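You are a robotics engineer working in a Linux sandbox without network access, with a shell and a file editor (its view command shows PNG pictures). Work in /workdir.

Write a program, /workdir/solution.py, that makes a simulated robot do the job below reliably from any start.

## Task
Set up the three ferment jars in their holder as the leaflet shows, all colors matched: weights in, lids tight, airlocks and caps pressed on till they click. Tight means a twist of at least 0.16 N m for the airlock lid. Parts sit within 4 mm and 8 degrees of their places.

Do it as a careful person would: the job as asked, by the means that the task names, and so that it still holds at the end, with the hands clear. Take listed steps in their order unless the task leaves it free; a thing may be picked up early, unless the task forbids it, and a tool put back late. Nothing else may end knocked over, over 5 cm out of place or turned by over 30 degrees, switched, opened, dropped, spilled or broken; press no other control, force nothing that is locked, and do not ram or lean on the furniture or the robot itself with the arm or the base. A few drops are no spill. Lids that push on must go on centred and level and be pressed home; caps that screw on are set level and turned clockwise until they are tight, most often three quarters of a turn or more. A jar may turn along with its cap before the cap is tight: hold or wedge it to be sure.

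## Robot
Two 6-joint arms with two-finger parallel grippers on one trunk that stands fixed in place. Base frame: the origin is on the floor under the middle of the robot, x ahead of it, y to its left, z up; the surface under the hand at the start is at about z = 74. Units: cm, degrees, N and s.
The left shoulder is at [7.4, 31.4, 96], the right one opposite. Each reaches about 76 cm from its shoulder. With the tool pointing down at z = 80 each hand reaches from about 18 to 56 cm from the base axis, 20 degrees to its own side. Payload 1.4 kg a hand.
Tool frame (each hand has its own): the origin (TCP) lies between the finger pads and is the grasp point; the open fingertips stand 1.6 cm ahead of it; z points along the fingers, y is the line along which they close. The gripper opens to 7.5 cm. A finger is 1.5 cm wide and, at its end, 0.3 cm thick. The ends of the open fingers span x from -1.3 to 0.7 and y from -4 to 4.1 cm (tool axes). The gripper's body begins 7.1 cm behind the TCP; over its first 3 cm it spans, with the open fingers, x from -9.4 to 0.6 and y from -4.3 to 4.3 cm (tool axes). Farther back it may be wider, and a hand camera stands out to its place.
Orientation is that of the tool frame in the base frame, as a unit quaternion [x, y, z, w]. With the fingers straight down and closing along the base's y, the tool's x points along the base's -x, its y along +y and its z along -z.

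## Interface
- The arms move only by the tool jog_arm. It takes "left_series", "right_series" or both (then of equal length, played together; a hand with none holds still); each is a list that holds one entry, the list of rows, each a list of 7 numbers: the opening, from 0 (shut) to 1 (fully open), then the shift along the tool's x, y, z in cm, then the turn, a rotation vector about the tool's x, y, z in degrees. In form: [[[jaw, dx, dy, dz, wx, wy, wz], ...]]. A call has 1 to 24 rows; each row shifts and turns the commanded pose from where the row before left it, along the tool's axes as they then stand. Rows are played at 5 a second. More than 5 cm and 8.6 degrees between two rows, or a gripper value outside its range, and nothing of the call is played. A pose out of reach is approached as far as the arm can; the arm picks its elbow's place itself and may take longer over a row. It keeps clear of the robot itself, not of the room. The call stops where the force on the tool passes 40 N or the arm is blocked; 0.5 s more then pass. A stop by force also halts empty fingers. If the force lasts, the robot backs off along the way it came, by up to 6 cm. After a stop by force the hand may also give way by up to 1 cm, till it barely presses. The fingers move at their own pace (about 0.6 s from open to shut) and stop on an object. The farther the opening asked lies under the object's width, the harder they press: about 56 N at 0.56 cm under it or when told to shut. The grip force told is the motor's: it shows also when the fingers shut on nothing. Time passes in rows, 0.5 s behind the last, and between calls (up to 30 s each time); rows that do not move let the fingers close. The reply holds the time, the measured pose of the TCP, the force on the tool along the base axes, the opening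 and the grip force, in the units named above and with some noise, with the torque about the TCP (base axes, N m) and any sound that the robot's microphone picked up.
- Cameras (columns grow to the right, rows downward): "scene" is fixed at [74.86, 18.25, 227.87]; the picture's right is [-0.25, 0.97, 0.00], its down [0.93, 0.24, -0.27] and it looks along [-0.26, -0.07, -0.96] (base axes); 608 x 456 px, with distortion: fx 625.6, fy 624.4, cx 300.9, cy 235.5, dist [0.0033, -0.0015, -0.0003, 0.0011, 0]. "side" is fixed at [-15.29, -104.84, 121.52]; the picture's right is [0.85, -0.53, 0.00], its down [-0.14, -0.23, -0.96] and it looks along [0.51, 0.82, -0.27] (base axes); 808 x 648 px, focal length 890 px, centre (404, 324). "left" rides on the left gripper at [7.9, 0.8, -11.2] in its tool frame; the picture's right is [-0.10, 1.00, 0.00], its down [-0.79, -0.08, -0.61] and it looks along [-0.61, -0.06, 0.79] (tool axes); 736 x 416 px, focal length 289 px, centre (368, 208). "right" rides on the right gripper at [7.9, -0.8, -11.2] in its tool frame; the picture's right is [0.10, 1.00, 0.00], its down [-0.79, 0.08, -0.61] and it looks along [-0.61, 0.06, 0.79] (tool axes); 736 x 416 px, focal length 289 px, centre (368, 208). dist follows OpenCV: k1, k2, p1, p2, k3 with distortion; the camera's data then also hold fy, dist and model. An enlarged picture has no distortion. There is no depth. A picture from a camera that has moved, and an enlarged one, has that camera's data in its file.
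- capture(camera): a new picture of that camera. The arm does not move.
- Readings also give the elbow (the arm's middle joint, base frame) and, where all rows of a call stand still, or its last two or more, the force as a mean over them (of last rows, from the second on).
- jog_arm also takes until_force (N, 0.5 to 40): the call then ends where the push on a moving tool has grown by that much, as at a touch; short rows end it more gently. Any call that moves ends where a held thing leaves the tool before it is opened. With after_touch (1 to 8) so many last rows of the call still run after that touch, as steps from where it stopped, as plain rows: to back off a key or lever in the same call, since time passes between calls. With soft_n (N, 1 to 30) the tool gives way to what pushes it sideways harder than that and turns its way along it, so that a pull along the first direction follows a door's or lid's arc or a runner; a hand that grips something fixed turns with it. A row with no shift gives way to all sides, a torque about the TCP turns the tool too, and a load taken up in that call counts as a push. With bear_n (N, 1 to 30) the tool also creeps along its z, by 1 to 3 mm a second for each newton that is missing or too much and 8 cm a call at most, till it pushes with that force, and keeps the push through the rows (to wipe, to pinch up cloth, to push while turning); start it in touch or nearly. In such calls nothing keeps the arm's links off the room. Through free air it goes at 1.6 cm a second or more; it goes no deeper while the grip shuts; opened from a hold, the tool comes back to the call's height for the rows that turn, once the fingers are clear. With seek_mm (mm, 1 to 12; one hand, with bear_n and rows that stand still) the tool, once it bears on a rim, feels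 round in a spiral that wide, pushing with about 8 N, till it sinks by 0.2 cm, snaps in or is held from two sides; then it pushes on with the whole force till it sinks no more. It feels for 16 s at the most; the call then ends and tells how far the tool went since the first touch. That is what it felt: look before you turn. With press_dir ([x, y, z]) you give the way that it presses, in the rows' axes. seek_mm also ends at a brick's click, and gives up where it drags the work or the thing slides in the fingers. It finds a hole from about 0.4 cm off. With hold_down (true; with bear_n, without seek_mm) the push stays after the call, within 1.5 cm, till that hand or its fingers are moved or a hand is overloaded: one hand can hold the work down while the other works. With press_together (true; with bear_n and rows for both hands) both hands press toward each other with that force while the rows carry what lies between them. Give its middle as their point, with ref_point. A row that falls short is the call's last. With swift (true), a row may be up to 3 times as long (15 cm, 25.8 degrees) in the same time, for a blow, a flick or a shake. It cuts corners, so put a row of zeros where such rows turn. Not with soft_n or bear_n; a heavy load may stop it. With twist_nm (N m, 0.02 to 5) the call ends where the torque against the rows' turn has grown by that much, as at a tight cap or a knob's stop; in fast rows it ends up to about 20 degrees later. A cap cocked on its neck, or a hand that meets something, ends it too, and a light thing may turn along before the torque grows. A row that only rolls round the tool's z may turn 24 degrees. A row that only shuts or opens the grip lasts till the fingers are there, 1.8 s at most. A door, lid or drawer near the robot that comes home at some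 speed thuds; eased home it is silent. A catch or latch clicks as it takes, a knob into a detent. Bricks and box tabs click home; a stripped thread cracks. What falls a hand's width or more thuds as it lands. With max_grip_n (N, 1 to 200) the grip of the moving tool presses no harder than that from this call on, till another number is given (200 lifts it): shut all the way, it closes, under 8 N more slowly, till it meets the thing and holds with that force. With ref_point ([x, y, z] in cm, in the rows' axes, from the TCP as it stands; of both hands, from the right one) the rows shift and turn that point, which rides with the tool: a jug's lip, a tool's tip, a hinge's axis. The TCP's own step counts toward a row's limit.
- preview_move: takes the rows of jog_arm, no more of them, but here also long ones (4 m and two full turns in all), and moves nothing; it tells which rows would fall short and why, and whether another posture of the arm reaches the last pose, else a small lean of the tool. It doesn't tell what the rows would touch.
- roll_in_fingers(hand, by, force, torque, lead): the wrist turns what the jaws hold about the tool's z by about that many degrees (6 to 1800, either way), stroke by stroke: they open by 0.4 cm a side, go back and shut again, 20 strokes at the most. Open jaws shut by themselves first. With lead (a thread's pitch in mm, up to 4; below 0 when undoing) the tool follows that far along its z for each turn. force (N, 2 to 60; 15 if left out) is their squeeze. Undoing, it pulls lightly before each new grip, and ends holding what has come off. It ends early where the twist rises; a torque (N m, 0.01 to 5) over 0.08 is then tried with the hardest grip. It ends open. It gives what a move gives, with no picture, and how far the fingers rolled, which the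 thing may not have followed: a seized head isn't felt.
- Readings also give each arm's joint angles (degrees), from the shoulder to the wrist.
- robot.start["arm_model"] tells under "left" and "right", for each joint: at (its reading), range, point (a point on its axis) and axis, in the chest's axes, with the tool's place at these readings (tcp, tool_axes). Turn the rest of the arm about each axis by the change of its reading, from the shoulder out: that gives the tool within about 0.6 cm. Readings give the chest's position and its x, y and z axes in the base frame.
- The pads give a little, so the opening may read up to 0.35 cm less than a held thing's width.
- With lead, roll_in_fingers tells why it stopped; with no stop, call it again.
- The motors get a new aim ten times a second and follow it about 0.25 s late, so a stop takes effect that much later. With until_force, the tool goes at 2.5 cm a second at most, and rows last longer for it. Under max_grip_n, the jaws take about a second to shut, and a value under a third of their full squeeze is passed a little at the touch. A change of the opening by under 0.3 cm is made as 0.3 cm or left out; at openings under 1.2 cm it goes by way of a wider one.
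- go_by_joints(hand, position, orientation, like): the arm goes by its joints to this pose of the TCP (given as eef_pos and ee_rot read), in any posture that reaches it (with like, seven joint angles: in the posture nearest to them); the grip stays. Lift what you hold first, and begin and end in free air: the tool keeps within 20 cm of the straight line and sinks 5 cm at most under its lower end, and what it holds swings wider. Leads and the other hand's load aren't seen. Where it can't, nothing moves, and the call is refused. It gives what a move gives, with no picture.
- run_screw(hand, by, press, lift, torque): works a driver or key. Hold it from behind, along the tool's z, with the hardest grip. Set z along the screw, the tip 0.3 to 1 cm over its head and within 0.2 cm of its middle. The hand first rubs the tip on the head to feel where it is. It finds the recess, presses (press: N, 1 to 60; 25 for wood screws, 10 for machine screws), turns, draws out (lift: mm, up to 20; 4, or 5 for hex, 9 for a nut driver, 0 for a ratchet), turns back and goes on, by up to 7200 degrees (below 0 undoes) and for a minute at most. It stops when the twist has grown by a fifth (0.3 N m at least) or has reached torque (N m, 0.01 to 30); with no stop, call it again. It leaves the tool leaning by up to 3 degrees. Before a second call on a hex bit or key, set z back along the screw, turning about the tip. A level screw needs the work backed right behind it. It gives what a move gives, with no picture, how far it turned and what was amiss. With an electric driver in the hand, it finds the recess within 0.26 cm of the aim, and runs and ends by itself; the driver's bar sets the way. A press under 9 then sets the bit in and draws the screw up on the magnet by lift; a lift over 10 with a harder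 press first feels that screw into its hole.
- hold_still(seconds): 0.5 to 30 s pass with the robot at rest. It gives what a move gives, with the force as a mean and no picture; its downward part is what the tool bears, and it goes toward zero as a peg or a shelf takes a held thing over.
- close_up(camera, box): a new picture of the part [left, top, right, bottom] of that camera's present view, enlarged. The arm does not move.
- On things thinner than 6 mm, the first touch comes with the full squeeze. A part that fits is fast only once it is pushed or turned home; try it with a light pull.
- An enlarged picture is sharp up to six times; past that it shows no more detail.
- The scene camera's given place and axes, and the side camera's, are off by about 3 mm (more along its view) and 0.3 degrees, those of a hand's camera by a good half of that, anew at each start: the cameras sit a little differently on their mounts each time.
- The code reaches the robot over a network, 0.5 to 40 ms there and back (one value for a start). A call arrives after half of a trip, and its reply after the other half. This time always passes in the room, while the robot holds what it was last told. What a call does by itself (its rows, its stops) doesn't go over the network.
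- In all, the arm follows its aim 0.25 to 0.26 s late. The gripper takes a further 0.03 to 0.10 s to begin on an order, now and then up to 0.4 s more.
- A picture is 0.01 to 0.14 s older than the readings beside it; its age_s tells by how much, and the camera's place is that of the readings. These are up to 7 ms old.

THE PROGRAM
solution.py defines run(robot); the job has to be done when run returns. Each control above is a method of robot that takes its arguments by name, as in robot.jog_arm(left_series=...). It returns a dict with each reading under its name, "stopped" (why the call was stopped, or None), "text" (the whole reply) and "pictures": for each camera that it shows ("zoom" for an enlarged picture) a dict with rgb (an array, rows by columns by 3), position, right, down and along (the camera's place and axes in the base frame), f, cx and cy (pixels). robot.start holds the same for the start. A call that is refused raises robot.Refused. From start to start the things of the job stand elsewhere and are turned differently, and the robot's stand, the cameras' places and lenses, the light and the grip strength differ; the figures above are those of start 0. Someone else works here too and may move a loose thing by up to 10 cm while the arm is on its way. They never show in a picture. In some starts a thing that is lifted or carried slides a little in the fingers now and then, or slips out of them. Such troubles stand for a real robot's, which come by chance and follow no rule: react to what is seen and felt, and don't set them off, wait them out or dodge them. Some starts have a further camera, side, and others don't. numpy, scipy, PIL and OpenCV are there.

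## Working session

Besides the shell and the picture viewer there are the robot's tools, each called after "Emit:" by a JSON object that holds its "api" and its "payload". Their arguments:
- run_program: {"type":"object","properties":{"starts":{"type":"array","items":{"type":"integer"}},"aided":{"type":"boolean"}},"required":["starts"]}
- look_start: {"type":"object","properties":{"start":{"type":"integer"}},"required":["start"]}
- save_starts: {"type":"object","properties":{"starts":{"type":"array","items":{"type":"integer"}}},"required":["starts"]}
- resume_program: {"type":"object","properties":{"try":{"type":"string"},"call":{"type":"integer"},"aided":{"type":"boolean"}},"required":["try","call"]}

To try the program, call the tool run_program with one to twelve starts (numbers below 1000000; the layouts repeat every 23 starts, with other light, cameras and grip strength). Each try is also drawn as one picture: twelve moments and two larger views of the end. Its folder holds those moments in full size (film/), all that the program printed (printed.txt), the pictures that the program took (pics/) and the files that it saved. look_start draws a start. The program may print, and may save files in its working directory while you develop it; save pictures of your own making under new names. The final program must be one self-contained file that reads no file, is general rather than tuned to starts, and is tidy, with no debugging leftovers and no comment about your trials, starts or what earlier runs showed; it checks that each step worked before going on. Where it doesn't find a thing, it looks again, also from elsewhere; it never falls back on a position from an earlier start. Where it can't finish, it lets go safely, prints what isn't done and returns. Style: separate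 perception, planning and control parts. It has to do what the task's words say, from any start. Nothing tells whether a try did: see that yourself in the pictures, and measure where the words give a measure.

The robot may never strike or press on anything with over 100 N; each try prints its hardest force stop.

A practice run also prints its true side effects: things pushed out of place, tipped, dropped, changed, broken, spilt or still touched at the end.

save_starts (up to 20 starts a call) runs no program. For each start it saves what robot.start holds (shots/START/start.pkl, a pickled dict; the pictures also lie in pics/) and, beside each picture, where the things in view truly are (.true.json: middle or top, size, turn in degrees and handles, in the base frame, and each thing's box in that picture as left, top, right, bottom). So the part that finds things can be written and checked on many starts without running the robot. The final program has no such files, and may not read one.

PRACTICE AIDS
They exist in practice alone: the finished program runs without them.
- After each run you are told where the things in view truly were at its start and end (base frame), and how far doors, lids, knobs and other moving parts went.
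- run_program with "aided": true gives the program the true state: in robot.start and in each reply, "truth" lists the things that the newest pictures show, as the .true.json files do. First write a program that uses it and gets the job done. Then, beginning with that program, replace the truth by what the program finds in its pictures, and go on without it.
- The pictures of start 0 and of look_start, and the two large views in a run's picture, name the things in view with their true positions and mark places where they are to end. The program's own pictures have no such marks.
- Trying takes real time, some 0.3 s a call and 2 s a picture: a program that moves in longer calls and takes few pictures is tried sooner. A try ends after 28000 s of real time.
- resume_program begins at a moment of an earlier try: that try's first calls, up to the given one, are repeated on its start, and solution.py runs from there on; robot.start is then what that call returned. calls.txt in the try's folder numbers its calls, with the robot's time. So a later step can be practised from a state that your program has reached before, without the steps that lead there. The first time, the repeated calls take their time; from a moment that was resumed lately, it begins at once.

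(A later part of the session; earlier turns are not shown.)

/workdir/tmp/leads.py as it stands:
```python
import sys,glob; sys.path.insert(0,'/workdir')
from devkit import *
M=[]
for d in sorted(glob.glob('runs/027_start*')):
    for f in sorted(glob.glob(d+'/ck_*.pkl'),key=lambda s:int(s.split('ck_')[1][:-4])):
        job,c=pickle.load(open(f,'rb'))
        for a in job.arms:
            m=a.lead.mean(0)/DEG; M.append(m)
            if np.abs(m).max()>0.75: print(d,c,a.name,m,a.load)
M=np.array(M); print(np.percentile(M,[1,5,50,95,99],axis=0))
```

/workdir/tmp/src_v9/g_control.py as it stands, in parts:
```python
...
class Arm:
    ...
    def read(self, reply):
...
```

Emit:
{"api": "run_program", "payload": {"starts": [172,173,174,175,176,177,178,179,180,181,182,191], "aided": true}}

```text
start 172: the program ran to its end; ended at 1235 s after 878 calls; force stops 0; side effects: none; picture: runs/030_start172/film.png
truly, at the start (base frame, cm): jar holder middle [46.4, 13.6, 74.9], turned 11.0 degrees; cabbage ferment jar middle [59.7, 44.4, 80.2], turned -92.0 degrees; pickling weight middle [43.7, 53.4, 76.1], turned 104.0 degrees; beet ferment jar middle [50.2, 34.1, 80.2], turned -1.0 degrees; pickling weight middle [48.7, 44.7, 76.2], turned 88.0 degrees; carrot ferment jar middle [57.6, 54.5, 80.2], turned 133.0 degrees; pickling weight middle [42.8, 32.4, 76.0], turned -21.0 degrees; airlock lid middle [54.0, -25.5, 76.1], turned 90.0 degrees; airlock middle [71.5, -11.9, 75.6], turned 162.0 degrees; airlock cap middle [43.9, -13.1, 75.5], turned -167.0 degrees; airlock lid middle [54.0, -7.5, 76.1], turned 90.0 degrees; airlock middle [62.0, -20.3, 76.4], turned 82.0 degrees; airlock cap middle [46.0, -25.5, 75.5], turned 90.0 degrees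; airlock lid middle [54.0, -16.5, 76.1], turned 90.0 degrees; airlock middle [62.0, -25.5, 78.7], turned 90.0 degrees; airlock cap middle [43.8, -6.6, 75.5], turned -36.0 degrees
truly, at the end (base frame, cm): jar holder middle [46.5, 13.6, 74.9], turned 11.0 degrees; cabbage ferment jar middle [36.9, 13.0, 79.8], turned -81.0 degrees; pickling weight middle [55.7, 16.7, 83.4], turned -46.0 degrees; beet ferment jar middle [46.3, 14.8, 79.8], turned 9.0 degrees; pickling weight middle [46.3, 14.8, 83.4], turned 95.0 degrees; carrot ferment jar middle [55.8, 16.7, 79.8], turned 100.0 degrees; pickling weight middle [36.9, 13.2, 83.4], turned -13.0 degrees; airlock lid middle [36.9, 13.0, 85.2], turned -33.0 degrees; airlock middle [36.9, 13.0, 88.8], turned -64.0 degrees; airlock cap middle [36.9, 13.0, 92.1], turned -87.0 degrees; airlock lid middle [46.3, 14.8, 85.2], turned -86.0 degrees; airlock middle [46.3, 14.8, 88.8], turned -160.0 degrees; airlock cap middle [46.3, 14.8, 92.1], turned -180.0 degrees; airlock lid middle [55.8, 16.7, 85.2], turned -61.0 degrees; airlock middle [55.8, 16.7, 88.8], turned 92.0 degrees; airlock cap middle [55.8, 16.7, 92.1], turned 35.0 degrees
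orange airlock: the orange airlock is not yet home
All three jars are set up.

start 173: the program ran to its end; ended at 1227 s after 859 calls; force stops 0; side effects: none; picture: runs/030_start173/film.png
truly, at the start (base frame, cm): jar holder middle [47.7, 2.1, 74.9], turned -8.0 degrees; cabbage ferment jar middle [51.3, 40.5, 80.2], turned 116.0 degrees; pickling weight middle [46.9, 53.3, 76.0], turned -143.0 degrees; beet ferment jar middle [61.2, 28.9, 80.2], turned -138.0 degrees; pickling weight middle [66.3, 40.9, 75.4], turned 12.0 degrees; carrot ferment jar middle [57.9, 51.9, 80.2], turned -133.0 degrees; pickling weight middle [51.2, 31.1, 76.2], turned -178.0 degrees; airlock lid middle [54.0, -30.5, 76.1], turned 90.0 degrees; airlock middle [60.7, -16.4, 76.4], turned -121.0 degrees; airlock cap middle [45.5, -17.8, 75.5], turned 108.0 degrees; airlock lid middle [54.0, -12.5, 76.1], turned 90.0 degrees; airlock middle [71.9, -23.1, 75.6], turned 178.0 degrees; airlock cap middle [46.3, -32.2, 75.5], turned -154.0 degrees; airlock lid middle [54.0, -21.5, 76.1], turned 90.0 degrees; airlock middle [62.0, -30.5, 78.7], turned 90.0 degrees; airlock cap middle [45.9, -9.6, 75.5], turned -56.0 degrees
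truly, at the end (base frame, cm): jar holder middle [47.7, 2.1, 74.9], turned -8.0 degrees; cabbage ferment jar middle [38.4, 4.5, 79.8], turned 82.0 degrees; pickling weight middle [57.4, 1.8, 83.4], turned 168.0 degrees; beet ferment jar middle [47.9, 3.3, 79.8], turned 171.0 degrees; pickling weight middle [38.4, 4.5, 83.4], turned -76.0 degrees; carrot ferment jar middle [57.4, 1.9, 79.8], turned 171.0 degrees; pickling weight middle [48.0, 3.2, 83.4], turned 172.0 degrees; airlock lid middle [38.4, 4.5, 85.2], turned -60.0 degrees; airlock middle [38.4, 4.5, 88.8], turned 149.0 degrees; airlock cap middle [38.4, 4.5, 92.1], turned 100.0 degrees; airlock lid middle [47.9, 3.3, 85.2], turned -60.0 degrees; airlock middle [47.9, 3.3, 88.8], turned -10.0 degrees; airlock cap middle [47.9, 3.3, 92.1], turned -42.0 degrees; airlock lid middle [57.4, 1.9, 85.2], turned -62.0 degrees; airlock middle [57.4, 1.9, 88.8], turned 125.0 degrees; airlock cap middle [57.4, 1.9, 92.1], turned -73.0 degrees
All three jars are set up.

start 174: the program ran to its end; ended at 1258 s after 901 calls; force stops 0; side effects: none; picture: runs/030_start174/film.png
truly, at the start (base frame, cm): jar holder middle [51.1, 1.5, 74.9], turned 19.0 degrees; cabbage ferment jar middle [53.9, 32.6, 80.2], turned -97.0 degrees; pickling weight middle [40.6, 42.3, 76.2], turned 132.0 degrees; beet ferment jar middle [56.9, 23.4, 80.2], turned 88.0 degrees; pickling weight middle [43.0, 34.0, 76.2], turned 83.0 degrees; carrot ferment jar middle [50.9, 44.3, 80.2], turned -163.0 degrees; pickling weight middle [39.0, 26.1, 76.2], turned 150.0 degrees; airlock lid middle [48.9, -36.1, 76.1], turned 86.0 degrees; airlock middle [61.7, -3.9, 75.6], turned 79.0 degrees; airlock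 cap middle [41.5, -23.3, 75.5], turned 177.0 degrees; airlock lid middle [50.2, -18.1, 76.1], turned 86.0 degrees; airlock middle [56.5, -23.5, 76.4], turned 80.0 degrees; airlock cap middle [39.1, -31.4, 75.5], turned -164.0 degrees; airlock lid middle [49.6, -27.1, 76.1], turned 86.0 degrees; airlock middle [56.6, -32.8, 76.7], turned 123.0 degrees; airlock cap middle [42.2, -17.6, 75.5], turned 86.0 degrees
truly, at the end (base frame, cm): jar holder middle [51.2, 1.5, 74.9], turned 19.0 degrees; cabbage ferment jar middle [41.7, -0.5, 79.8], turned -163.0 degrees; pickling weight middle [41.8, -0.5, 83.4], turned 99.0 degrees; beet ferment jar middle [50.9, 2.6, 79.8], turned 18.0 degrees; pickling weight middle [51.0, 2.7, 83.4], turned 1.0 degrees; carrot ferment jar middle [59.9, 5.7, 79.8], turned -162.0 degrees; pickling weight middle [59.8, 5.6, 83.4], turned 56.0 degrees; airlock lid middle [41.7, -0.5, 85.2], turned -67.0 degrees; airlock middle [41.7, -0.5, 88.8], turned -179.0 degrees; airlock cap middle [41.7, -0.5, 92.1], turned 147.0 degrees; airlock lid middle [50.9, 2.6, 85.2], turned -123.0 degrees; airlock middle [50.9, 2.6, 88.8], turned 116.0 degrees; airlock cap middle [50.9, 2.6, 92.1], turned -45.0 degrees; airlock lid middle [59.9, 5.7, 85.2], turned -65.0 degrees; airlock middle [59.9, 5.7, 88.8], turned -137.0 degrees; airlock cap middle [59.9, 5.7, 92.1], turned 105.0 degrees
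All three jars are set up.

start 175: the program ran to its end; ended at 1262 s after 888 calls; force stops 0; side effects: none; picture: runs/030_start175/film.png
truly, at the start (base frame, cm): jar holder middle [53.0, 20.6, 74.9], turned 4.0 degrees; cabbage ferment jar middle [53.6, 45.0, 80.2], turned -89.0 degrees; pickling weight middle [41.1, 56.0, 76.2], turned -40.0 degrees; beet ferment jar middle [60.1, 34.5, 79.9], turned -117.0 degrees; pickling weight middle [43.4, 46.5, 76.2], turned -24.0 degrees; carrot ferment jar middle [54.9, 55.7, 80.2], turned 83.0 degrees; pickling weight middle [38.8, 36.8, 76.2], turned 45.0 degrees; airlock lid middle [47.4, -27.3, 76.1], turned -97.0 degrees; airlock middle [60.5, -3.7, 76.3], turned 64.0 degrees; airlock cap middle [41.0, -16.5, 75.5], turned 90.0 degrees; airlock lid middle [49.2, -3.0, 76.0], turned 27.0 degrees; airlock middle [56.5, -21.9, 76.4], turned -107.0 degrees; airlock cap middle [39.8, -22.7, 75.5], turned 42.0 degrees; airlock lid middle [48.0, -16.0, 76.1], turned 169.0 degrees; airlock middle [57.0, -25.5, 78.7], turned 90.0 degrees; airlock cap middle [38.5, -6.7, 75.5], turned 61.0 degrees
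truly, at the end (base frame, cm): jar holder middle [52.6, 20.6, 74.9], turned 5.0 degrees; cabbage ferment jar middle [43.1, 21.0, 79.8], turned -86.0 degrees; pickling weight middle [52.6, 21.7, 83.4], turned -36.0 degrees; beet ferment jar middle [52.6, 21.7, 79.8], turned -86.0 degrees; pickling weight middle [62.1, 22.6, 83.4], turned -100.0 degrees; carrot ferment jar middle [62.1, 22.5, 79.8], turned 3.0 degrees; pickling weight middle [43.0, 20.9, 83.4], turned 70.0 degrees; airlock lid middle [43.1, 21.0, 85.2], turned 106.0 degrees; airlock middle [43.1, 21.0, 88.8], turned -110.0 degrees; airlock cap middle [43.1, 21.0, 92.1], turned 95.0 degrees; airlock lid middle [52.6, 21.7, 85.2], turned -106.0 degrees; airlock middle [52.6, 21.7, 88.8], turned -128.0 degrees; airlock cap middle [52.6, 21.7, 92.1], turned 77.0 degrees; airlock lid middle [62.1, 22.6, 85.2], turned 14.0 degrees; airlock middle [62.1, 22.6, 88.8], turned 92.0 degrees; airlock cap middle [62.1, 22.6, 92.1], turned 143.0 degrees
All three jars are set up.

start 176: the program ran to its end; ended at 1217 s after 881 calls; force stops 0; side effects: none; picture: runs/030_start176/film.png
truly, at the start (base frame, cm): jar holder middle [47.4, 18.8, 74.9], turned -5.0 degrees; cabbage ferment jar middle [61.2, 43.7, 79.9], turned -170.0 degrees; pickling weight middle [39.8, 58.2, 76.1], turned -105.0 degrees; beet ferment jar middle [59.4, 29.4, 79.8], turned 12.0 degrees; pickling weight middle [40.4, 46.6, 76.2], turned -4.0 degrees; carrot ferment jar middle [47.6, 51.3, 80.2], turned -10.0 degrees; pickling weight middle [50.1, 33.1, 76.2], turned -89.0 degrees; airlock lid middle [49.0, -25.5, 76.1], turned 90.0 degrees; airlock middle [57.0, -10.8, 76.4], turned 87.0 degrees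; airlock cap middle [41.0, -16.5, 75.5], turned 90.0 degrees; airlock lid middle [53.6, -4.0, 76.1], turned -21.0 degrees; airlock middle [57.0, -16.5, 78.7], turned 90.0 degrees; airlock cap middle [41.0, -25.5, 75.5], turned 90.0 degrees; airlock lid middle [49.0, -16.5, 76.1], turned 90.0 degrees; airlock middle [57.0, -25.5, 78.7], turned 90.0 degrees; airlock cap middle [41.0, -7.5, 75.5], turned 90.0 degrees
truly, at the end (base frame, cm): jar holder middle [47.5, 18.8, 74.9], turned -5.0 degrees; cabbage ferment jar middle [38.1, 20.8, 79.8], turned 83.0 degrees; pickling weight middle [47.7, 20.2, 83.4], turned -109.0 degrees; beet ferment jar middle [47.7, 20.0, 79.8], turned -5.0 degrees; pickling weight middle [38.1, 20.7, 83.4], turned -52.0 degrees; carrot ferment jar middle [57.2, 19.1, 79.8], turned -97.0 degrees; pickling weight middle [57.3, 19.1, 83.4], turned -97.0 degrees; airlock lid middle [38.1, 20.8, 85.2], turned -87.0 degrees; airlock middle [38.1, 20.8, 88.8], turned -160.0 degrees; airlock cap middle [38.1, 20.8, 92.1], turned 85.0 degrees; airlock lid middle [47.7, 20.0, 85.2], turned 154.0 degrees; airlock middle [47.7, 20.0, 88.8], turned 155.0 degrees; airlock cap middle [47.7, 20.0, 92.1], turned 116.0 degrees; airlock lid middle [57.2, 19.1, 85.2], turned -76.0 degrees; airlock middle [57.2, 19.1, 88.8], turned 153.0 degrees; airlock cap middle [57.2, 19.1, 92.1], turned -165.0 degrees
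All three jars are set up.

start 177: the program ran to its end; ended at 1348 s after 983 calls; force stops 0; side effects: none; picture: runs/030_start177/film.png
truly, at the start (base frame, cm): jar holder middle [48.1, 15.4, 74.9], turned -174.0 degrees; cabbage ferment jar middle [61.9, 43.8, 79.8], turned 14.0 degrees; pickling weight middle [58.5, 56.7, 76.2], turned -93.0 degrees; beet ferment jar middle [56.1, 35.2, 80.2], turned 71.0 degrees; pickling weight middle [42.7, 40.8, 76.2], turned 160.0 degrees; carrot ferment jar middle [50.8, 52.2, 80.2], turned -3.0 degrees; pickling weight middle [44.8, 32.8, 76.2], turned 85.0 degrees; airlock lid middle [49.0, -25.5, 76.1], turned 90.0 degrees; airlock middle [57.5, -11.3, 76.4], turned -68.0 degrees; airlock cap middle [58.1, -2.9, 75.3], turned -138.0 degrees; airlock lid middle [49.0, -7.5, 76.1], turned 90.0 degrees; airlock middle [57.0, -16.5, 78.7], turned 90.0 degrees; airlock cap middle [39.6, -27.4, 75.5], turned -97.0 degrees; airlock lid middle [49.0, -16.5, 76.1], turned 90.0 degrees; airlock middle [57.0, -25.5, 78.7], turned 90.0 degrees; airlock cap middle [40.4, -10.5, 75.5], turned 123.0 degrees
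truly, at the end (base frame, cm): jar holder middle [47.8, 15.6, 74.9], turned -174.0 degrees; cabbage ferment jar middle [57.6, 15.5, 79.8], turned 6.0 degrees; pickling weight middle [38.4, 13.3, 83.4], turned 163.0 degrees; beet ferment jar middle [48.0, 14.4, 79.8], turned 95.0 degrees; pickling weight middle [48.0, 14.4, 83.4], turned 114.0 degrees; carrot ferment jar middle [38.5, 13.4, 79.8], turned -84.0 degrees; pickling weight middle [57.7, 15.5, 83.4], turned 23.0 degrees; airlock lid middle [57.6, 15.5, 85.2], turned 136.0 degrees; airlock middle [57.6, 15.5, 88.8], turned -176.0 degrees; airlock cap middle [57.6, 15.5, 92.1], turned 170.0 degrees; airlock lid middle [48.0, 14.4, 85.2], turned -66.0 degrees; airlock middle [48.0, 14.4, 88.8], turned 148.0 degrees; airlock cap middle [48.0, 14.4, 92.1], turned -71.0 degrees; airlock lid middle [38.5, 13.4, 85.2], turned -89.0 degrees; airlock middle [38.5, 13.4, 88.8], turned 146.0 degrees; airlock cap middle [38.5, 13.4, 92.1], turned 99.0 degrees
All three jars are set up.

start 178: the program ran to its end; ended at 1261 s after 921 calls; force stops 0; side effects: none; picture: runs/030_start178/film.png
truly, at the start (base frame, cm): jar holder middle [41.2, 6.5, 74.9], turned 8.0 degrees; cabbage ferment jar middle [59.8, 40.4, 79.9], turned -8.0 degrees; pickling weight middle [47.0, 46.6, 76.2], turned 49.0 degrees; beet ferment jar middle [57.0, 32.0, 80.2], turned 65.0 degrees; pickling weight middle [43.7, 35.6, 76.2], turned 98.0 degrees; carrot ferment jar middle [57.9, 53.6, 79.9], turned -157.0 degrees; pickling weight middle [40.7, 26.0, 76.1], turned 18.0 degrees; airlock lid middle [52.0, -32.1, 76.1], turned -75.0 degrees; airlock middle [66.6, -15.7, 75.6], turned 157.0 degrees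; airlock cap middle [41.0, -21.5, 75.5], turned 90.0 degrees; airlock lid middle [49.0, -12.5, 76.1], turned 90.0 degrees; airlock middle [57.0, -21.5, 78.7], turned 90.0 degrees; airlock cap middle [39.9, -27.4, 75.5], turned 146.0 degrees; airlock lid middle [49.0, -21.5, 76.1], turned 90.0 degrees; airlock middle [58.9, -27.4, 76.4], turned 72.0 degrees; airlock cap middle [40.7, -14.4, 75.5], turned 39.0 degrees
truly, at the end (base frame, cm): jar holder middle [41.2, 6.5, 74.9], turned 8.0 degrees; cabbage ferment jar middle [31.5, 6.3, 79.8], turned -83.0 degrees; pickling weight middle [31.6, 6.2, 83.4], turned 97.0 degrees; beet ferment jar middle [41.1, 7.7, 79.8], turned 6.0 degrees; pickling weight middle [50.8, 8.9, 83.4], turned 54.0 degrees; carrot ferment jar middle [50.6, 9.0, 79.8], turned -173.0 degrees; pickling weight middle [41.1, 7.6, 83.4], turned 24.0 degrees; airlock lid middle [31.5, 6.3, 85.2], turned 118.0 degrees; airlock middle [31.5, 6.3, 88.8], turned 64.0 degrees; airlock cap middle [31.5, 6.3, 92.1], turned 148.0 degrees; airlock lid middle [41.1, 7.7, 85.2], turned -91.0 degrees; airlock middle [41.1, 7.7, 88.8], turned 138.0 degrees; airlock cap middle [41.1, 7.7, 92.1], turned -87.0 degrees; airlock lid middle [50.6, 9.0, 85.2], turned -26.0 degrees; airlock middle [50.6, 9.0, 88.8], turned 131.0 degrees; airlock cap middle [50.6, 9.0, 92.1], turned 46.0 degrees
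All three jars are set up.

start 179: the program ran to its end; ended at 1516 s after 1112 calls; force stops 0; side effects: none; picture: runs/030_start179/film.png
truly, at the start (base frame, cm): jar holder middle [42.5, 11.5, 74.9], turned 146.0 degrees; cabbage ferment jar middle [53.6, 40.0, 80.2], turned 110.0 degrees; pickling weight middle [41.7, 50.7, 76.2], turned -109.0 degrees; beet ferment jar middle [54.8, 31.8, 80.2], turned -93.0 degrees; pickling weight middle [45.4, 37.4, 76.2], turned -39.0 degrees; carrot ferment jar middle [50.5, 49.8, 80.2], turned -105.0 degrees; pickling weight middle [48.1, 28.4, 76.2], turned 85.0 degrees; airlock lid middle [48.0, -28.3, 76.1], turned 87.0 degrees; airlock middle [56.9, -10.7, 78.7], turned 87.0 degrees; airlock cap middle [40.4, -19.0, 75.5], turned 87.0 degrees; airlock lid middle [48.9, -10.4, 76.1], turned 87.0 degrees; airlock middle [63.7, -20.1, 75.6], turned -1.0 degrees; airlock cap middle [40.0, -28.0, 75.5], turned 87.0 degrees; airlock lid middle [48.4, -19.3, 76.1], turned 87.0 degrees; airlock middle [64.0, -31.1, 75.6], turned 177.0 degrees; airlock cap middle [39.0, -12.7, 75.5], turned -150.0 degrees
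truly, at the end (base frame, cm): jar holder middle [42.5, 11.6, 74.9], turned 146.0 degrees; cabbage ferment jar middle [49.9, 5.3, 79.8], turned 55.0 degrees; pickling weight middle [50.0, 5.1, 83.4], turned -141.0 degrees; beet ferment jar middle [42.0, 10.6, 79.8], turned 146.0 degrees; pickling weight middle [33.8, 16.0, 83.4], turned -148.0 degrees; carrot ferment jar middle [34.0, 15.9, 79.8], turned 55.0 degrees; pickling weight middle [41.9, 10.5, 83.4], turned 1.0 degrees; airlock lid middle [49.9, 5.3, 85.2], turned -101.0 degrees; airlock middle [49.9, 5.3, 88.8], turned 156.0 degrees; airlock cap middle [49.9, 5.3, 92.1], turned 115.0 degrees; airlock lid middle [42.0, 10.6, 85.2], turned -38.0 degrees; airlock middle [42.0, 10.6, 88.8], turned 44.0 degrees; airlock cap middle [42.0, 10.6, 92.1], turned 57.0 degrees; airlock lid middle [34.0, 15.9, 85.2], turned -46.0 degrees; airlock middle [34.0, 15.9, 88.8], turned 120.0 degrees; airlock cap middle [34.0, 15.9, 92.1], turned -54.0 degrees
orange jar: stopped in row 7 (left hand): the held thing left the tool; the commanded pose is now the measured one
weight: stopped in row 3 (left hand): the held thing left the tool; the commanded pose is now the measured one
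All three jars are set up.

start 180: the program ran to its end; ended at 1606 s after 1091 calls; force stops 0; side effects: none; picture: runs/030_start180/film.png
truly, at the start (base frame, cm): jar holder middle [51.6, 17.5, 74.9], turned -93.0 degrees; cabbage ferment jar middle [58.7, 49.7, 80.2], turned 63.0 degrees; pickling weight middle [47.2, 63.1, 76.0], turned 135.0 degrees; beet ferment jar middle [59.5, 39.9, 80.2], turned -91.0 degrees; pickling weight middle [48.7, 48.2, 76.2], turned 88.0 degrees; carrot ferment jar middle [59.6, 57.9, 80.2], turned -91.0 degrees; pickling weight middle [47.9, 41.6, 76.2], turned 40.0 degrees; airlock lid middle [54.0, -20.5, 76.1], turned 90.0 degrees; airlock middle [63.6, -5.4, 76.4], turned 94.0 degrees; airlock cap middle [46.0, -13.8, 75.5], turned -4.0 degrees; airlock lid middle [54.0, -2.5, 76.1], turned 90.0 degrees; airlock middle [60.3, 8.1, 75.6], turned -51.0 degrees; airlock cap middle [46.0, -20.5, 75.5], turned 90.0 degrees; airlock lid middle [54.0, -11.5, 76.1], turned 90.0 degrees; airlock middle [70.1, -13.0, 75.6], turned -4.0 degrees; airlock cap middle [47.1, -5.5, 75.5], turned 95.0 degrees
truly, at the end (base frame, cm): jar holder middle [51.7, 17.6, 74.9], turned -93.0 degrees; cabbage ferment jar middle [53.5, 27.0, 79.8], turned 87.0 degrees; pickling weight middle [52.4, 7.9, 83.4], turned 50.0 degrees; beet ferment jar middle [53.0, 17.5, 79.8], turned 176.0 degrees; pickling weight middle [52.9, 17.6, 83.4], turned 45.0 degrees; carrot ferment jar middle [52.4, 8.0, 79.8], turned 177.0 degrees; pickling weight middle [53.5, 27.0, 83.4], turned 38.0 degrees; airlock lid middle [53.5, 27.0, 85.2], turned -58.0 degrees; airlock middle [53.5, 27.0, 88.8], turned 105.0 degrees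; airlock cap middle [53.5, 27.0, 92.1], turned 22.0 degrees; airlock lid middle [53.0, 17.5, 85.2], turned -111.0 degrees; airlock middle [53.0, 17.5, 88.8], turned 77.0 degrees; airlock cap middle [53.0, 17.5, 92.1], turned 116.0 degrees; airlock lid middle [52.4, 8.0, 85.2], turned -74.0 degrees; airlock middle [52.4, 8.0, 88.8], turned -12.0 degrees; airlock cap middle [52.4, 8.0, 92.1], turned 152.0 degrees
purple airlock: the fingers stay 0.7 cm from their place on the purple airlock
purple airlock: the fingers stay 0.8 cm from their place on the purple airlock
purple airlock: the fingers stay 0.6 cm from their place on the purple airlock
purple airlock: the purple airlock is not where it was
purple airlock: the purple airlock is not where it was
purple airlock: no hand can take the purple airlock
All three jars are set up.

start 181: the program ran to its end; ended at 1275 s after 917 calls; force stops 0; side effects: none; picture: runs/030_start181/film.png
truly, at the start (base frame, cm): jar holder middle [50.2, 4.0, 74.9], turned 0.0 degrees; cabbage ferment jar middle [56.9, 33.8, 80.2], turned 174.0 degrees; pickling weight middle [46.5, 48.7, 76.1], turned -97.0 degrees; beet ferment jar middle [57.7, 22.7, 80.2], turned -39.0 degrees; pickling weight middle [44.9, 36.8, 76.2], turned -124.0 degrees; carrot ferment jar middle [59.2, 46.9, 80.2], turned -2.0 degrees; pickling weight middle [45.3, 28.8, 76.2], turned 83.0 degrees; airlock lid middle [52.7, -36.2, 76.1], turned 88.0 degrees; airlock middle [64.3, -11.8, 75.6], turned 173.0 degrees; airlock cap middle [45.0, -27.0, 75.5], turned 88.0 degrees; airlock lid middle [53.2, -18.2, 76.1], turned 88.0 degrees; airlock middle [61.0, -27.5, 78.7], turned 88.0 degrees; airlock cap middle [44.7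, -36.0, 75.5], turned 88.0 degrees; airlock lid middle [52.1, -26.2, 76.1], turned -67.0 degrees; airlock middle [60.4, -33.0, 76.4], turned -70.0 degrees; airlock cap middle [43.8, -17.6, 75.5], turned -22.0 degrees
truly, at the end (base frame, cm): jar holder middle [50.4, 4.0, 74.9], turned -1.0 degrees; cabbage ferment jar middle [40.8, 5.3, 79.8], turned 87.0 degrees; pickling weight middle [59.9, 5.1, 83.4], turned -132.0 degrees; beet ferment jar middle [50.5, 5.2, 79.8], turned -2.0 degrees; pickling weight middle [40.8, 5.3, 83.4], turned -126.0 degrees; carrot ferment jar middle [60.0, 5.1, 79.8], turned -3.0 degrees; pickling weight middle [50.4, 5.2, 83.4], turned 39.0 degrees; airlock lid middle [40.8, 5.3, 85.2], turned 65.0 degrees; airlock middle [40.8, 5.3, 88.8], turned 138.0 degrees; airlock cap middle [40.8, 5.3, 92.1], turned 159.0 degrees; airlock lid middle [50.5, 5.2, 85.2], turned -95.0 degrees; airlock middle [50.5, 5.2, 88.8], turned 129.0 degrees; airlock cap middle [50.5, 5.2, 92.1], turned -173.0 degrees; airlock lid middle [60.0, 5.1, 85.2], turned 115.0 degrees; airlock middle [60.0, 5.1, 88.8], turned 86.0 degrees; airlock cap middle [60.0, 5.1, 92.1], turned 8.0 degrees
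All three jars are set up.

start 182: the program ran to its end; ended at 1336 s after 980 calls; force stops 0; side effects: none; picture: runs/030_start182/film.png
truly, at the start (base frame, cm): jar holder middle [52.9, 1.5, 74.9], turned 178.0 degrees; cabbage ferment jar middle [63.0, 22.3, 80.2], turned 150.0 degrees; pickling weight middle [48.3, 44.5, 76.2], turned 19.0 degrees; beet ferment jar middle [54.3, 26.5, 80.2], turned 95.0 degrees; pickling weight middle [66.3, 33.2, 75.4], turned -121.0 degrees; carrot ferment jar middle [59.9, 45.8, 80.2], turned 68.0 degrees; pickling weight middle [48.7, 35.6, 76.2], turned 33.0 degrees; airlock lid middle [51.8, -37.9, 76.1], turned 145.0 degrees; airlock middle [71.4, -15.3, 75.6], turned -170.0 degrees; airlock cap middle [46.0, -26.5, 75.5], turned 90.0 degrees; airlock lid middle [54.0, -17.5, 76.1], turned 90.0 degrees; airlock middle [63.5, -22.4, 76.4], turned 48.0 degrees; airlock cap middle [43.7, -35.8, 75.5], turned 117.0 degrees; airlock lid middle [54.0, -26.5, 76.1], turned 90.0 degrees; airlock middle [71.1, -32.1, 75.6], turned 177.0 degrees; airlock cap middle [44.4, -15.0, 75.5], turned -64.0 degrees
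truly, at the end (base frame, cm): jar holder middle [53.3, 1.5, 74.9], turned 178.0 degrees; cabbage ferment jar middle [62.9, -0.1, 79.8], turned 88.0 degrees; pickling weight middle [43.8, 0.6, 83.4], turned -23.0 degrees; beet ferment jar middle [53.2, 0.3, 79.8], turned 87.0 degrees; pickling weight middle [62.8, -0.2, 83.4], turned -162.0 degrees; carrot ferment jar middle [43.6, 0.6, 79.8], turned -3.0 degrees; pickling weight middle [53.3, 0.2, 83.4], turned 19.0 degrees; airlock lid middle [62.9, -0.1, 85.2], turned -29.0 degrees; airlock middle [62.9, -0.1, 88.8], turned -53.0 degrees; airlock cap middle [62.9, -0.1, 92.1], turned 169.0 degrees; airlock lid middle [53.2, 0.3, 85.2], turned -60.0 degrees; airlock middle [53.2, 0.3, 88.8], turned 105.0 degrees; airlock cap middle [53.2, 0.3, 92.1], turned 107.0 degrees; airlock lid middle [43.6, 0.6, 85.2], turned -115.0 degrees; airlock middle [43.6, 0.6, 88.8], turned -59.0 degrees; airlock cap middle [43.6, 0.6, 92.1], turned -45.0 degrees
All three jars are set up.

start 191: the program ran to its end; ended at 1286 s after 942 calls; force stops 0; side effects: none; picture: runs/030_start191/film.png
truly, at the start (base frame, cm): jar holder middle [41.7, 5.6, 74.9], turned 19.0 degrees; cabbage ferment jar middle [55.3, 36.0, 80.2], turned -81.0 degrees; pickling weight middle [46.6, 42.0, 76.2], turned 90.0 degrees; beet ferment jar middle [59.9, 19.9, 79.8], turned -16.0 degrees; pickling weight middle [39.3, 32.8, 76.0], turned -168.0 degrees; carrot ferment jar middle [60.2, 45.7, 79.9], turned -13.0 degrees; pickling weight middle [44.0, 22.5, 76.2], turned 167.0 degrees; airlock lid middle [49.0, -35.5, 76.1], turned 90.0 degrees; airlock middle [59.4, -20.1, 76.4], turned 122.0 degrees;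 airlock cap middle [38.7, -23.3, 75.5], turned 131.0 degrees; airlock lid middle [52.2, -14.5, 76.1], turned 142.0 degrees; airlock middle [60.7, -29.7, 76.2], turned 38.0 degrees; airlock cap middle [39.1, -33.0, 75.5], turned 170.0 degrees; airlock lid middle [47.6, -27.3, 76.1], turned 69.0 degrees; airlock middle [57.0, -35.5, 78.7], turned 90.0 degrees; airlock cap middle [40.3, -12.2, 75.2], turned 125.0 degrees
truly, at the end (base frame, cm): jar holder middle [41.8, 5.7, 74.9], turned 18.0 degrees; cabbage ferment jar middle [32.3, 3.9, 79.8], turned -162.0 degrees; pickling weight middle [50.4, 9.8, 83.4], turned 67.0 degrees; beet ferment jar middle [41.5, 6.9, 79.8], turned -72.0 degrees; pickling weight middle [32.3, 3.8, 83.4], turned 110.0 degrees; carrot ferment jar middle [50.5, 9.9, 79.8], turned -73.0 degrees; pickling weight middle [41.5, 6.8, 83.4], turned -175.0 degrees; airlock lid middle [32.3, 3.9, 85.2], turned -66.0 degrees; airlock middle [32.3, 3.9, 88.8], turned -101.0 degrees; airlock cap middle [32.3, 3.9, 92.1], turned -148.0 degrees; airlock lid middle [41.5, 6.9, 85.2], turned -12.0 degrees; airlock middle [41.5, 6.9, 88.8], turned 93.0 degrees; airlock cap middle [41.5, 6.9, 92.1], turned -54.0 degrees; airlock lid middle [50.5, 9.9, 85.2], turned -25.0 degrees; airlock middle [50.5, 9.9, 88.8], turned 129.0 degrees; airlock cap middle [50.5, 9.9, 92.1], turned -138.0 degrees
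All three jars are set up.
```

```bash
cd /workdir; cp -r src tmp/src_v9 2>/dev/null; python - <<'EOF'
import re
for s in (172,):
    L=open(f'/workdir/runs/030_start{s}/dev.txt').read().splitlines()
    i=[k for k,l in enumerate(L) if 'PRINT' in l][0]
    print(L[i-30][:10],L[i+22][:10])
EOF
grep -n "PRINT" runs/030_start172/dev.txt; grep -c leant runs/030*/dev.txt; cat runs/030_start*/dev.txt | grep ODD | grep -v "'stopped'\|heard" | sed -E 's/^\[[^]]*\]//; s/[0-9.]+/N/g' | cut -c1-200 | sort | uniq -c | sort -rn | head; sed -i 's/027_start/030_start/' tmp/leads.py; python tmp/leads.py | tail -8
```

```text
[568 826s] [637 926s]
388:[608 871s] PRINT orange airlock: the orange airlock is not yet home
595:[878 1234s] PRINT All three jars are set up.
runs/030_start172/dev.txt:0
runs/030_start173/dev.txt:0
runs/030_start174/dev.txt:0
runs/030_start175/dev.txt:0
runs/030_start176/dev.txt:0
runs/030_start177/dev.txt:0
runs/030_start178/dev.txt:0
runs/030_start179/dev.txt:0
runs/030_start180/dev.txt:0
runs/030_start181/dev.txt:0
runs/030_start182/dev.txt:0
runs/030_start191/dev.txt:0
[[-0.16 -0.42 -0.4  -0.64 -0.27 -0.21]
 [-0.1  -0.27 -0.29 -0.4  -0.16 -0.16]
 [-0.   -0.04 -0.07 -0.04 -0.02 -0.01]
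 [ 0.1   0.16  0.12  0.19  0.17  0.12]
 [ 0.18  0.24  0.24  0.28  0.28  0.18]]
```

```bash
cd /workdir && grep -n "CHECKPOINT\|HOLD\|PRINT\|SETDOWN\|SURVEY\|EXAMINED" runs/030_start180/dev.txt | sed -n '/CHECKPOINT purple airlock/,/CHECKPOINT.*cap/p' | cut -c1-190 | head -40
```

```text
391:[602 898s] CHECKPOINT purple airlock
392:[602 898s] HOLD purple airlock right h5.6 t-45 at [63.17  9.97 75.51]
400:[623 937s] PRINT purple airlock: the fingers stay 0.7 cm from their place on the purple airlock
401:[623 937s] HOLD purple airlock left h0.6 t-60 at [63.11 10.29 75.35]
408:[649 971s] PRINT purple airlock: the fingers stay 0.8 cm from their place on the purple airlock
409:[649 971s] HOLD purple airlock right h4.4 t-45 at [63.5  10.07 75.53]
416:[673 1005s] PRINT purple airlock: the fingers stay 0.6 cm from their place on the purple airlock
417:[673 1005s] HOLD purple airlock left h3.1 t-75 at [63.33 10.22 75.61]
421:[680 1023s] PRINT purple airlock: the purple airlock is not where it was
422:[680 1023s] SURVEY missing ['purple airlock']
465:[707 1057s] HOLD purple airlock left h4.4 t-75 at [63.21 10.35 75.19]
469:[711 1078s] PRINT purple airlock: the purple airlock is not where it was
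470:[711 1078s] SURVEY missing ['purple airlock']
516:[747 1134s] EXAMINED purple airlock ['scene', 'left', 'right'] before est-true [ 0.25 -0.08 -0.09] tilt 85/91 after est-true [0.25 0.07 0.07] tilt 90/91
517:[747 1134s] PRINT purple airlock: no hand can take the purple airlock
518:[747 1134s] SURVEY missing ['purple airlock']
564:[785 1204s] EXAMINED purple airlock ['scene', 'left', 'right'] before est-true [ 0.18  0.07 -0.21] tilt 85/91 after est-true [0.27 0.09 0.07] tilt 89/91
565:[785 1204s] HOLD purple airlock right h5.6 t-45 at [63.38 10.43 75.64]
575:[808 1242s] SETDOWN [40.17 22.03 75.61]
580:[818 1256s] HOLD purple airlock left h5.6 t52 at [39.38 22.62 75.66]
612:[864 1316s] CHECKPOINT green airlock
613:[864 1316s] HOLD green airlock right h5.6 t135 at [60.01 -6.06 76.29]
618:[879 1337s] SETDOWN [39.   17.65 75.61]
623:[889 1353s] HOLD green airlock left h4.4 t52 at [39.36 17.68 75.6 ]
658:[937 1415s] CHECKPOINT orange cap
```

```bash
cd /workdir && ./L 030_start180 602 712 'follow_boards|make_out' | head -44; ./L 030_start180 785 812 'follow_boards|make_out'; ./L 030_start172 575 640 'follow_boards|view_seat|remeasure' | head -40
```

```text
[602 898s] look 229 view_seat lid x1 score 0.59 len 17 surp 0.6 [-0.02 -0.21 -0.08] [0.1 0.1 -0.]
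[602 898s] look 230 confirm airlock x2 score 0.55 len 28 surp 0.4 [-0.04 0.03 -0.21] [0.8 -0.7 0.]
[602 898s] confirm orange airlock est [-0.04 0.03 -0.21] lean 1.0 TRUE [0. 0. -0.02] tilt 0/0
[602 898s] CHECKPOINT purple airlock
[602 898s] HOLD purple airlock right h5.6 t-45 at [63.17 9.97 75.51]
[608 922s] look 232 inspect airlock x1 score 0.70 len 17 surp 1.1 [0.19 0.1 -0.05] [2.1 -2.5 3.2]
[614 928s] look 233 inspect airlock x1 score 0.37 len 12 surp 7.9 [-0.55 0.14 -0.57] [-0.2 0.2 6.5]
[614 928s] look 234 inspect airlock x1 score 0.72 len 14 surp 0.1 [0.13 -0.13 -0.02] [0.4 -0.4 -0.2]
[618 931s] look 235 inspect airlock x1 score 0.70 len 14 surp 0.0 [-0.03 0.05 0.02] [0. -0. 0.1]
[622 934s] look 236 inspect airlock x1 score 0.32 len 13 surp 8.6 [-0.6 0.35 -0.59] [0. -0.1 2.4]
[622 934s] look 237 inspect airlock x1 score 0.53 len 10 surp 0.7 [-0.08 -0.02 -0.03] [-3.3 3.9 3.7]
[623 937s] PRINT purple airlock: the fingers stay 0.7 cm from their place on the purple airlock
[623 937s] HOLD purple airlock left h0.6 t-60 at [63.11 10.29 75.35]
[631 955s] look 240 inspect airlock x1 score 0.56 len 15 surp 2.7 [0.32 -0.02 0.17] [2.9 -3.6 -4.4]
[640 963s] look 241 inspect airlock x1 score 0.64 len 11 surp 0.9 [-0.24 0.03 -0.18] [-0.4 0.5 -0.6]
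[644 966s] look 242 inspect airlock x1 score 0.64 len 11 surp 0.0 [0. 0.05 -0.01] [-0. 0. -0.]
[648 969s] look 243 inspect airlock x1 score 0.59 len 11 surp 0.1 [0.06 0.01 -0.03] [-0.1 0.1 -1.4]
[649 971s] PRINT purple airlock: the fingers stay 0.8 cm from their place on the purple airlock
[649 971s] HOLD purple airlock right h4.4 t-45 at [63.5 10.07 75.53]
[656 989s] look 245 inspect airlock x1 score 0.71 len 16 surp 0.4 [0.03 -0.16 0.03] [0.8 -1.1 2.6]
[664 996s] look 246 inspect airlock x1 score 0.69 len 14 surp 0.1 [-0.1 0.11 0.02] [0.1 -0.1 0.1]
[668 999s] look 247 inspect airlock x1 score 0.24 len 13 surp 8.9 [-0.56 0.39 -0.57] [-0.7 0.7 6.2]
[668 999s] look 248 inspect airlock x1 score 0.50 len 9 surp 0.9 [0.06 0.13 -0.04] [-3.9 4.6 4.1]
[672 1003s] look 249 inspect airlock x1 score 0.65 len 14 surp 2.2 [-0.06 -0.08 0.01] [3.6 -4.2 -3.7]
[673 1005s] PRINT purple airlock: the fingers stay 0.6 cm from their place on the purple airlock
[673 1005s] HOLD purple airlock left h3.1 t-75 at [63.33 10.22 75.61]
[680 1023s] look 251 inspect airlock x1 score 0.00 len 0 surp 0.0 [0. 0. 0.] [0. 0. 0.]
[680 1023s] look 252 inspect airlock x1 score 0.00 len 0 surp 0.0 [0. 0. 0.] [0. 0. 0.]
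[680 1023s] PRINT purple airlock: the purple airlock is not where it was
[680 1023s] SURVEY missing ['purple airlock']
[707 1057s] HOLD purple airlock left h4.4 t-75 at [63.21 10.35 75.19]
[711 1078s] look 296 inspect airlock x1 score 0.00 len 0 surp 0.0 [0. 0. 0.] [0. 0. 0.]
[711 1078s] look 297 inspect airlock x1 score 0.00 len 0 surp 0.0 [0. 0. 0.] [0. 0. 0.]
[711 1078s] PRINT purple airlock: the purple airlock is not where it was
[711 1078s] SURVEY missing ['purple airlock']
[785 1204s] EXAMINED purple airlock ['scene', 'left', 'right'] before est-true [0.18 0.07 -0.21] tilt 85/91 after est-true [0.27 0.09 0.07] tilt 89/91
[785 1204s] HOLD purple airlock right h5.6 t-45 at [63.38 10.43 75.64]
[791 1225s] look 389 inspect airlock x1 score 0.68 len 17 surp 0.4 [0.18 -0.15 -0.07] [0.2 -0.2 1.1]
[797 1231s] look 390 inspect airlock x1 score 0.73 len 14 surp 0.4 [-0.19 0.09 -0.03] [0.6 -0.7 -0.8]
[801 1234s] look 391 inspect airlock x1 score 0.35 len 13 surp 11.0 [-0.76 0.18 -0.63] [-2.2 2.6 -1.1]
[801 1234s] look 392 inspect airlock x1 score 0.72 len 14 surp 0.0 [-0.06 0.03 0.01] [0. -0. 0.1]
[805 1238s] look 393 inspect airlock x1 score 0.33 len 13 surp 9.1 [-0.69 0.28 -0.59] [-0.3 0.3 2.1]
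[805 1238s] look 394 inspect airlock x1 score 0.54 len 10 surp 0.8 [0.01 0.08 -0.03] [-3.9 4.5 3.8]
[805 1238s] centre_fingers purple airlock shift [-0.16 0.12 0.13] miss [0.39 -0.15 0.28] turn 1.4 q [27. 77. 44. 15. 62. 12.]
[806 1240s] shut purple airlock w 3.00 grip 30.1 est-true [0.07 0.2 0.06] tilt 85/91
[808 1242s] SETDOWN [40.17 22.03 75.61]
[812 1250s] look 396 measure_held airlock x1 score 0.72 len 13 surp 4.4 [0.14 -0.1 0.02] [6.1 -3.5 0.2]
[576 842s] post_spotter left
[578 842s] look 216 measure_held airlock x2 score 0.47 len 28 surp 1.1 [-0.07 -0.13 0.06] [1.6 -1.8 0.]
[578 842s] line_up est [-0.15 -0.05 2.86] lean 2.1 TRUE [-0.1 -0.1 2.98] tilt 1/0
[582 846s] look 219 measure_held airlock x2 score 0.48 len 34 surp 0.8 [0.08 0.07 -0.01] [0.1 0.1 -0.]
[582 846s] line_up est [0.02 -0.17 1.53] lean 0.3 TRUE [0.1 -0.2 1.78] tilt 3/0
[590 852s] look 222 measure_held airlock x2 score 0.54 len 32 surp 0.1 [-0.01 -0.01 -0.01] [-0.6 0.2 0.]
[590 852s] line_up est [-0.11 -0.01 1.62] lean 0.5 TRUE [0. 0. 1.78] tilt 3/0
[597 858s] lower h=-0.26 lateral [-0.01 0.04] F [1.2 1.3 2.3]
[599 858s] look 225 measure_held airlock x2 score 0.65 len 27 surp 1.1 [0.09 0.09 -0.05] [-1.4 1.7 0.]
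[599 858s] line_up est [0.07 0.06 -0.03] lean 1.4 TRUE [0.1 0. 0.18] tilt 2/0
[601 864s] push 13 clicks 0 F [-1.8 -0.8 1.3] w 3.04 at [55.46 16.49 91.33]
[602 867s] push 16 clicks 0 F [-4.1 -3.9 1.7] w 3.04 at [55.42 16.44 91.3]
[606 871s] post_spotter left
[608 871s] look 228 confirm airlock x2 score 0.55 len 35 surp 0.2 [-0.04 0.05 -0.15] [0.6 -0.3 0.]
[608 871s] confirm orange airlock est [-0.04 0.05 -0.05] lean 0.6 TRUE [0. 0. 0.08] tilt 0/0
[608 871s] PRINT orange airlock: the orange airlock is not yet home
[608 871s] HOLD orange airlock left h5.6 t30 at [55.91 16.57 85.4]
[615 884s] look 231 inspect airlock x1 score 0.53 len 21 surp 0.2 [-0.03 0.01 -0.1] [0.2 0.3 0.]
[618 888s] look 232 inspect airlock x1 score 0.60 len 20 surp 0.2 [0. -0.02 -0.07] [0.3 0.3 0.]
[618 888s] centre_fingers orange airlock shift [0.01 -0.03 -0.07] miss [0.06 0.07 0.27] turn 0.5 q [15. 40. 67. 45. 90. -6.]
[619 890s] shut orange airlock w 3.07 grip 33.8 est-true [0.2 0.05 -0.15] tilt 1/0
[621 894s] push 13 clicks 0 F [-3.9 -0.4 0.2] w 3.04 at [55.47 16.84 91.71]
[622 898s] ODD jog_arm {'heard': 'snap'}
[622 898s] push 19 clicks 1 F [-3.5 0.5 0.4] w 3.04 at [55.48 16.82 91.59]
[629 909s] post_spotter right
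[631 909s] look 238 confirm airlock x2 score 0.49 len 38 surp 0.3 [-0.02 0.01 -0.21] [0.1 0.4 0.]
[631 909s] confirm orange airlock est [-0.02 0.01 -0.21] lean 0.5 TRUE [0. 0. -0.02] tilt 0/0
[631 909s] CHECKPOINT purple airlock
[631 909s] HOLD purple airlock right h4.4 t-45 at [65.5 -20.66 76.33]
[637 926s] look 240 inspect airlock x1 score 0.67 len 20 surp 0.8 [0.11 -0.14 0.03] [-0.5 -3.1 0.3]
[640 929s] look 241 inspect airlock x1 score 0.71 len 16 surp 0.1 [0.04 0.04 -0.07] [-0. -0.2 -0.1]
[640 929s] centre_fingers purple airlock shift [0.04 0.04 -0.07] miss [0.02 -0.01 0.21] turn 0.2 q [7. 48. 100. -17. 86. 28.]
```

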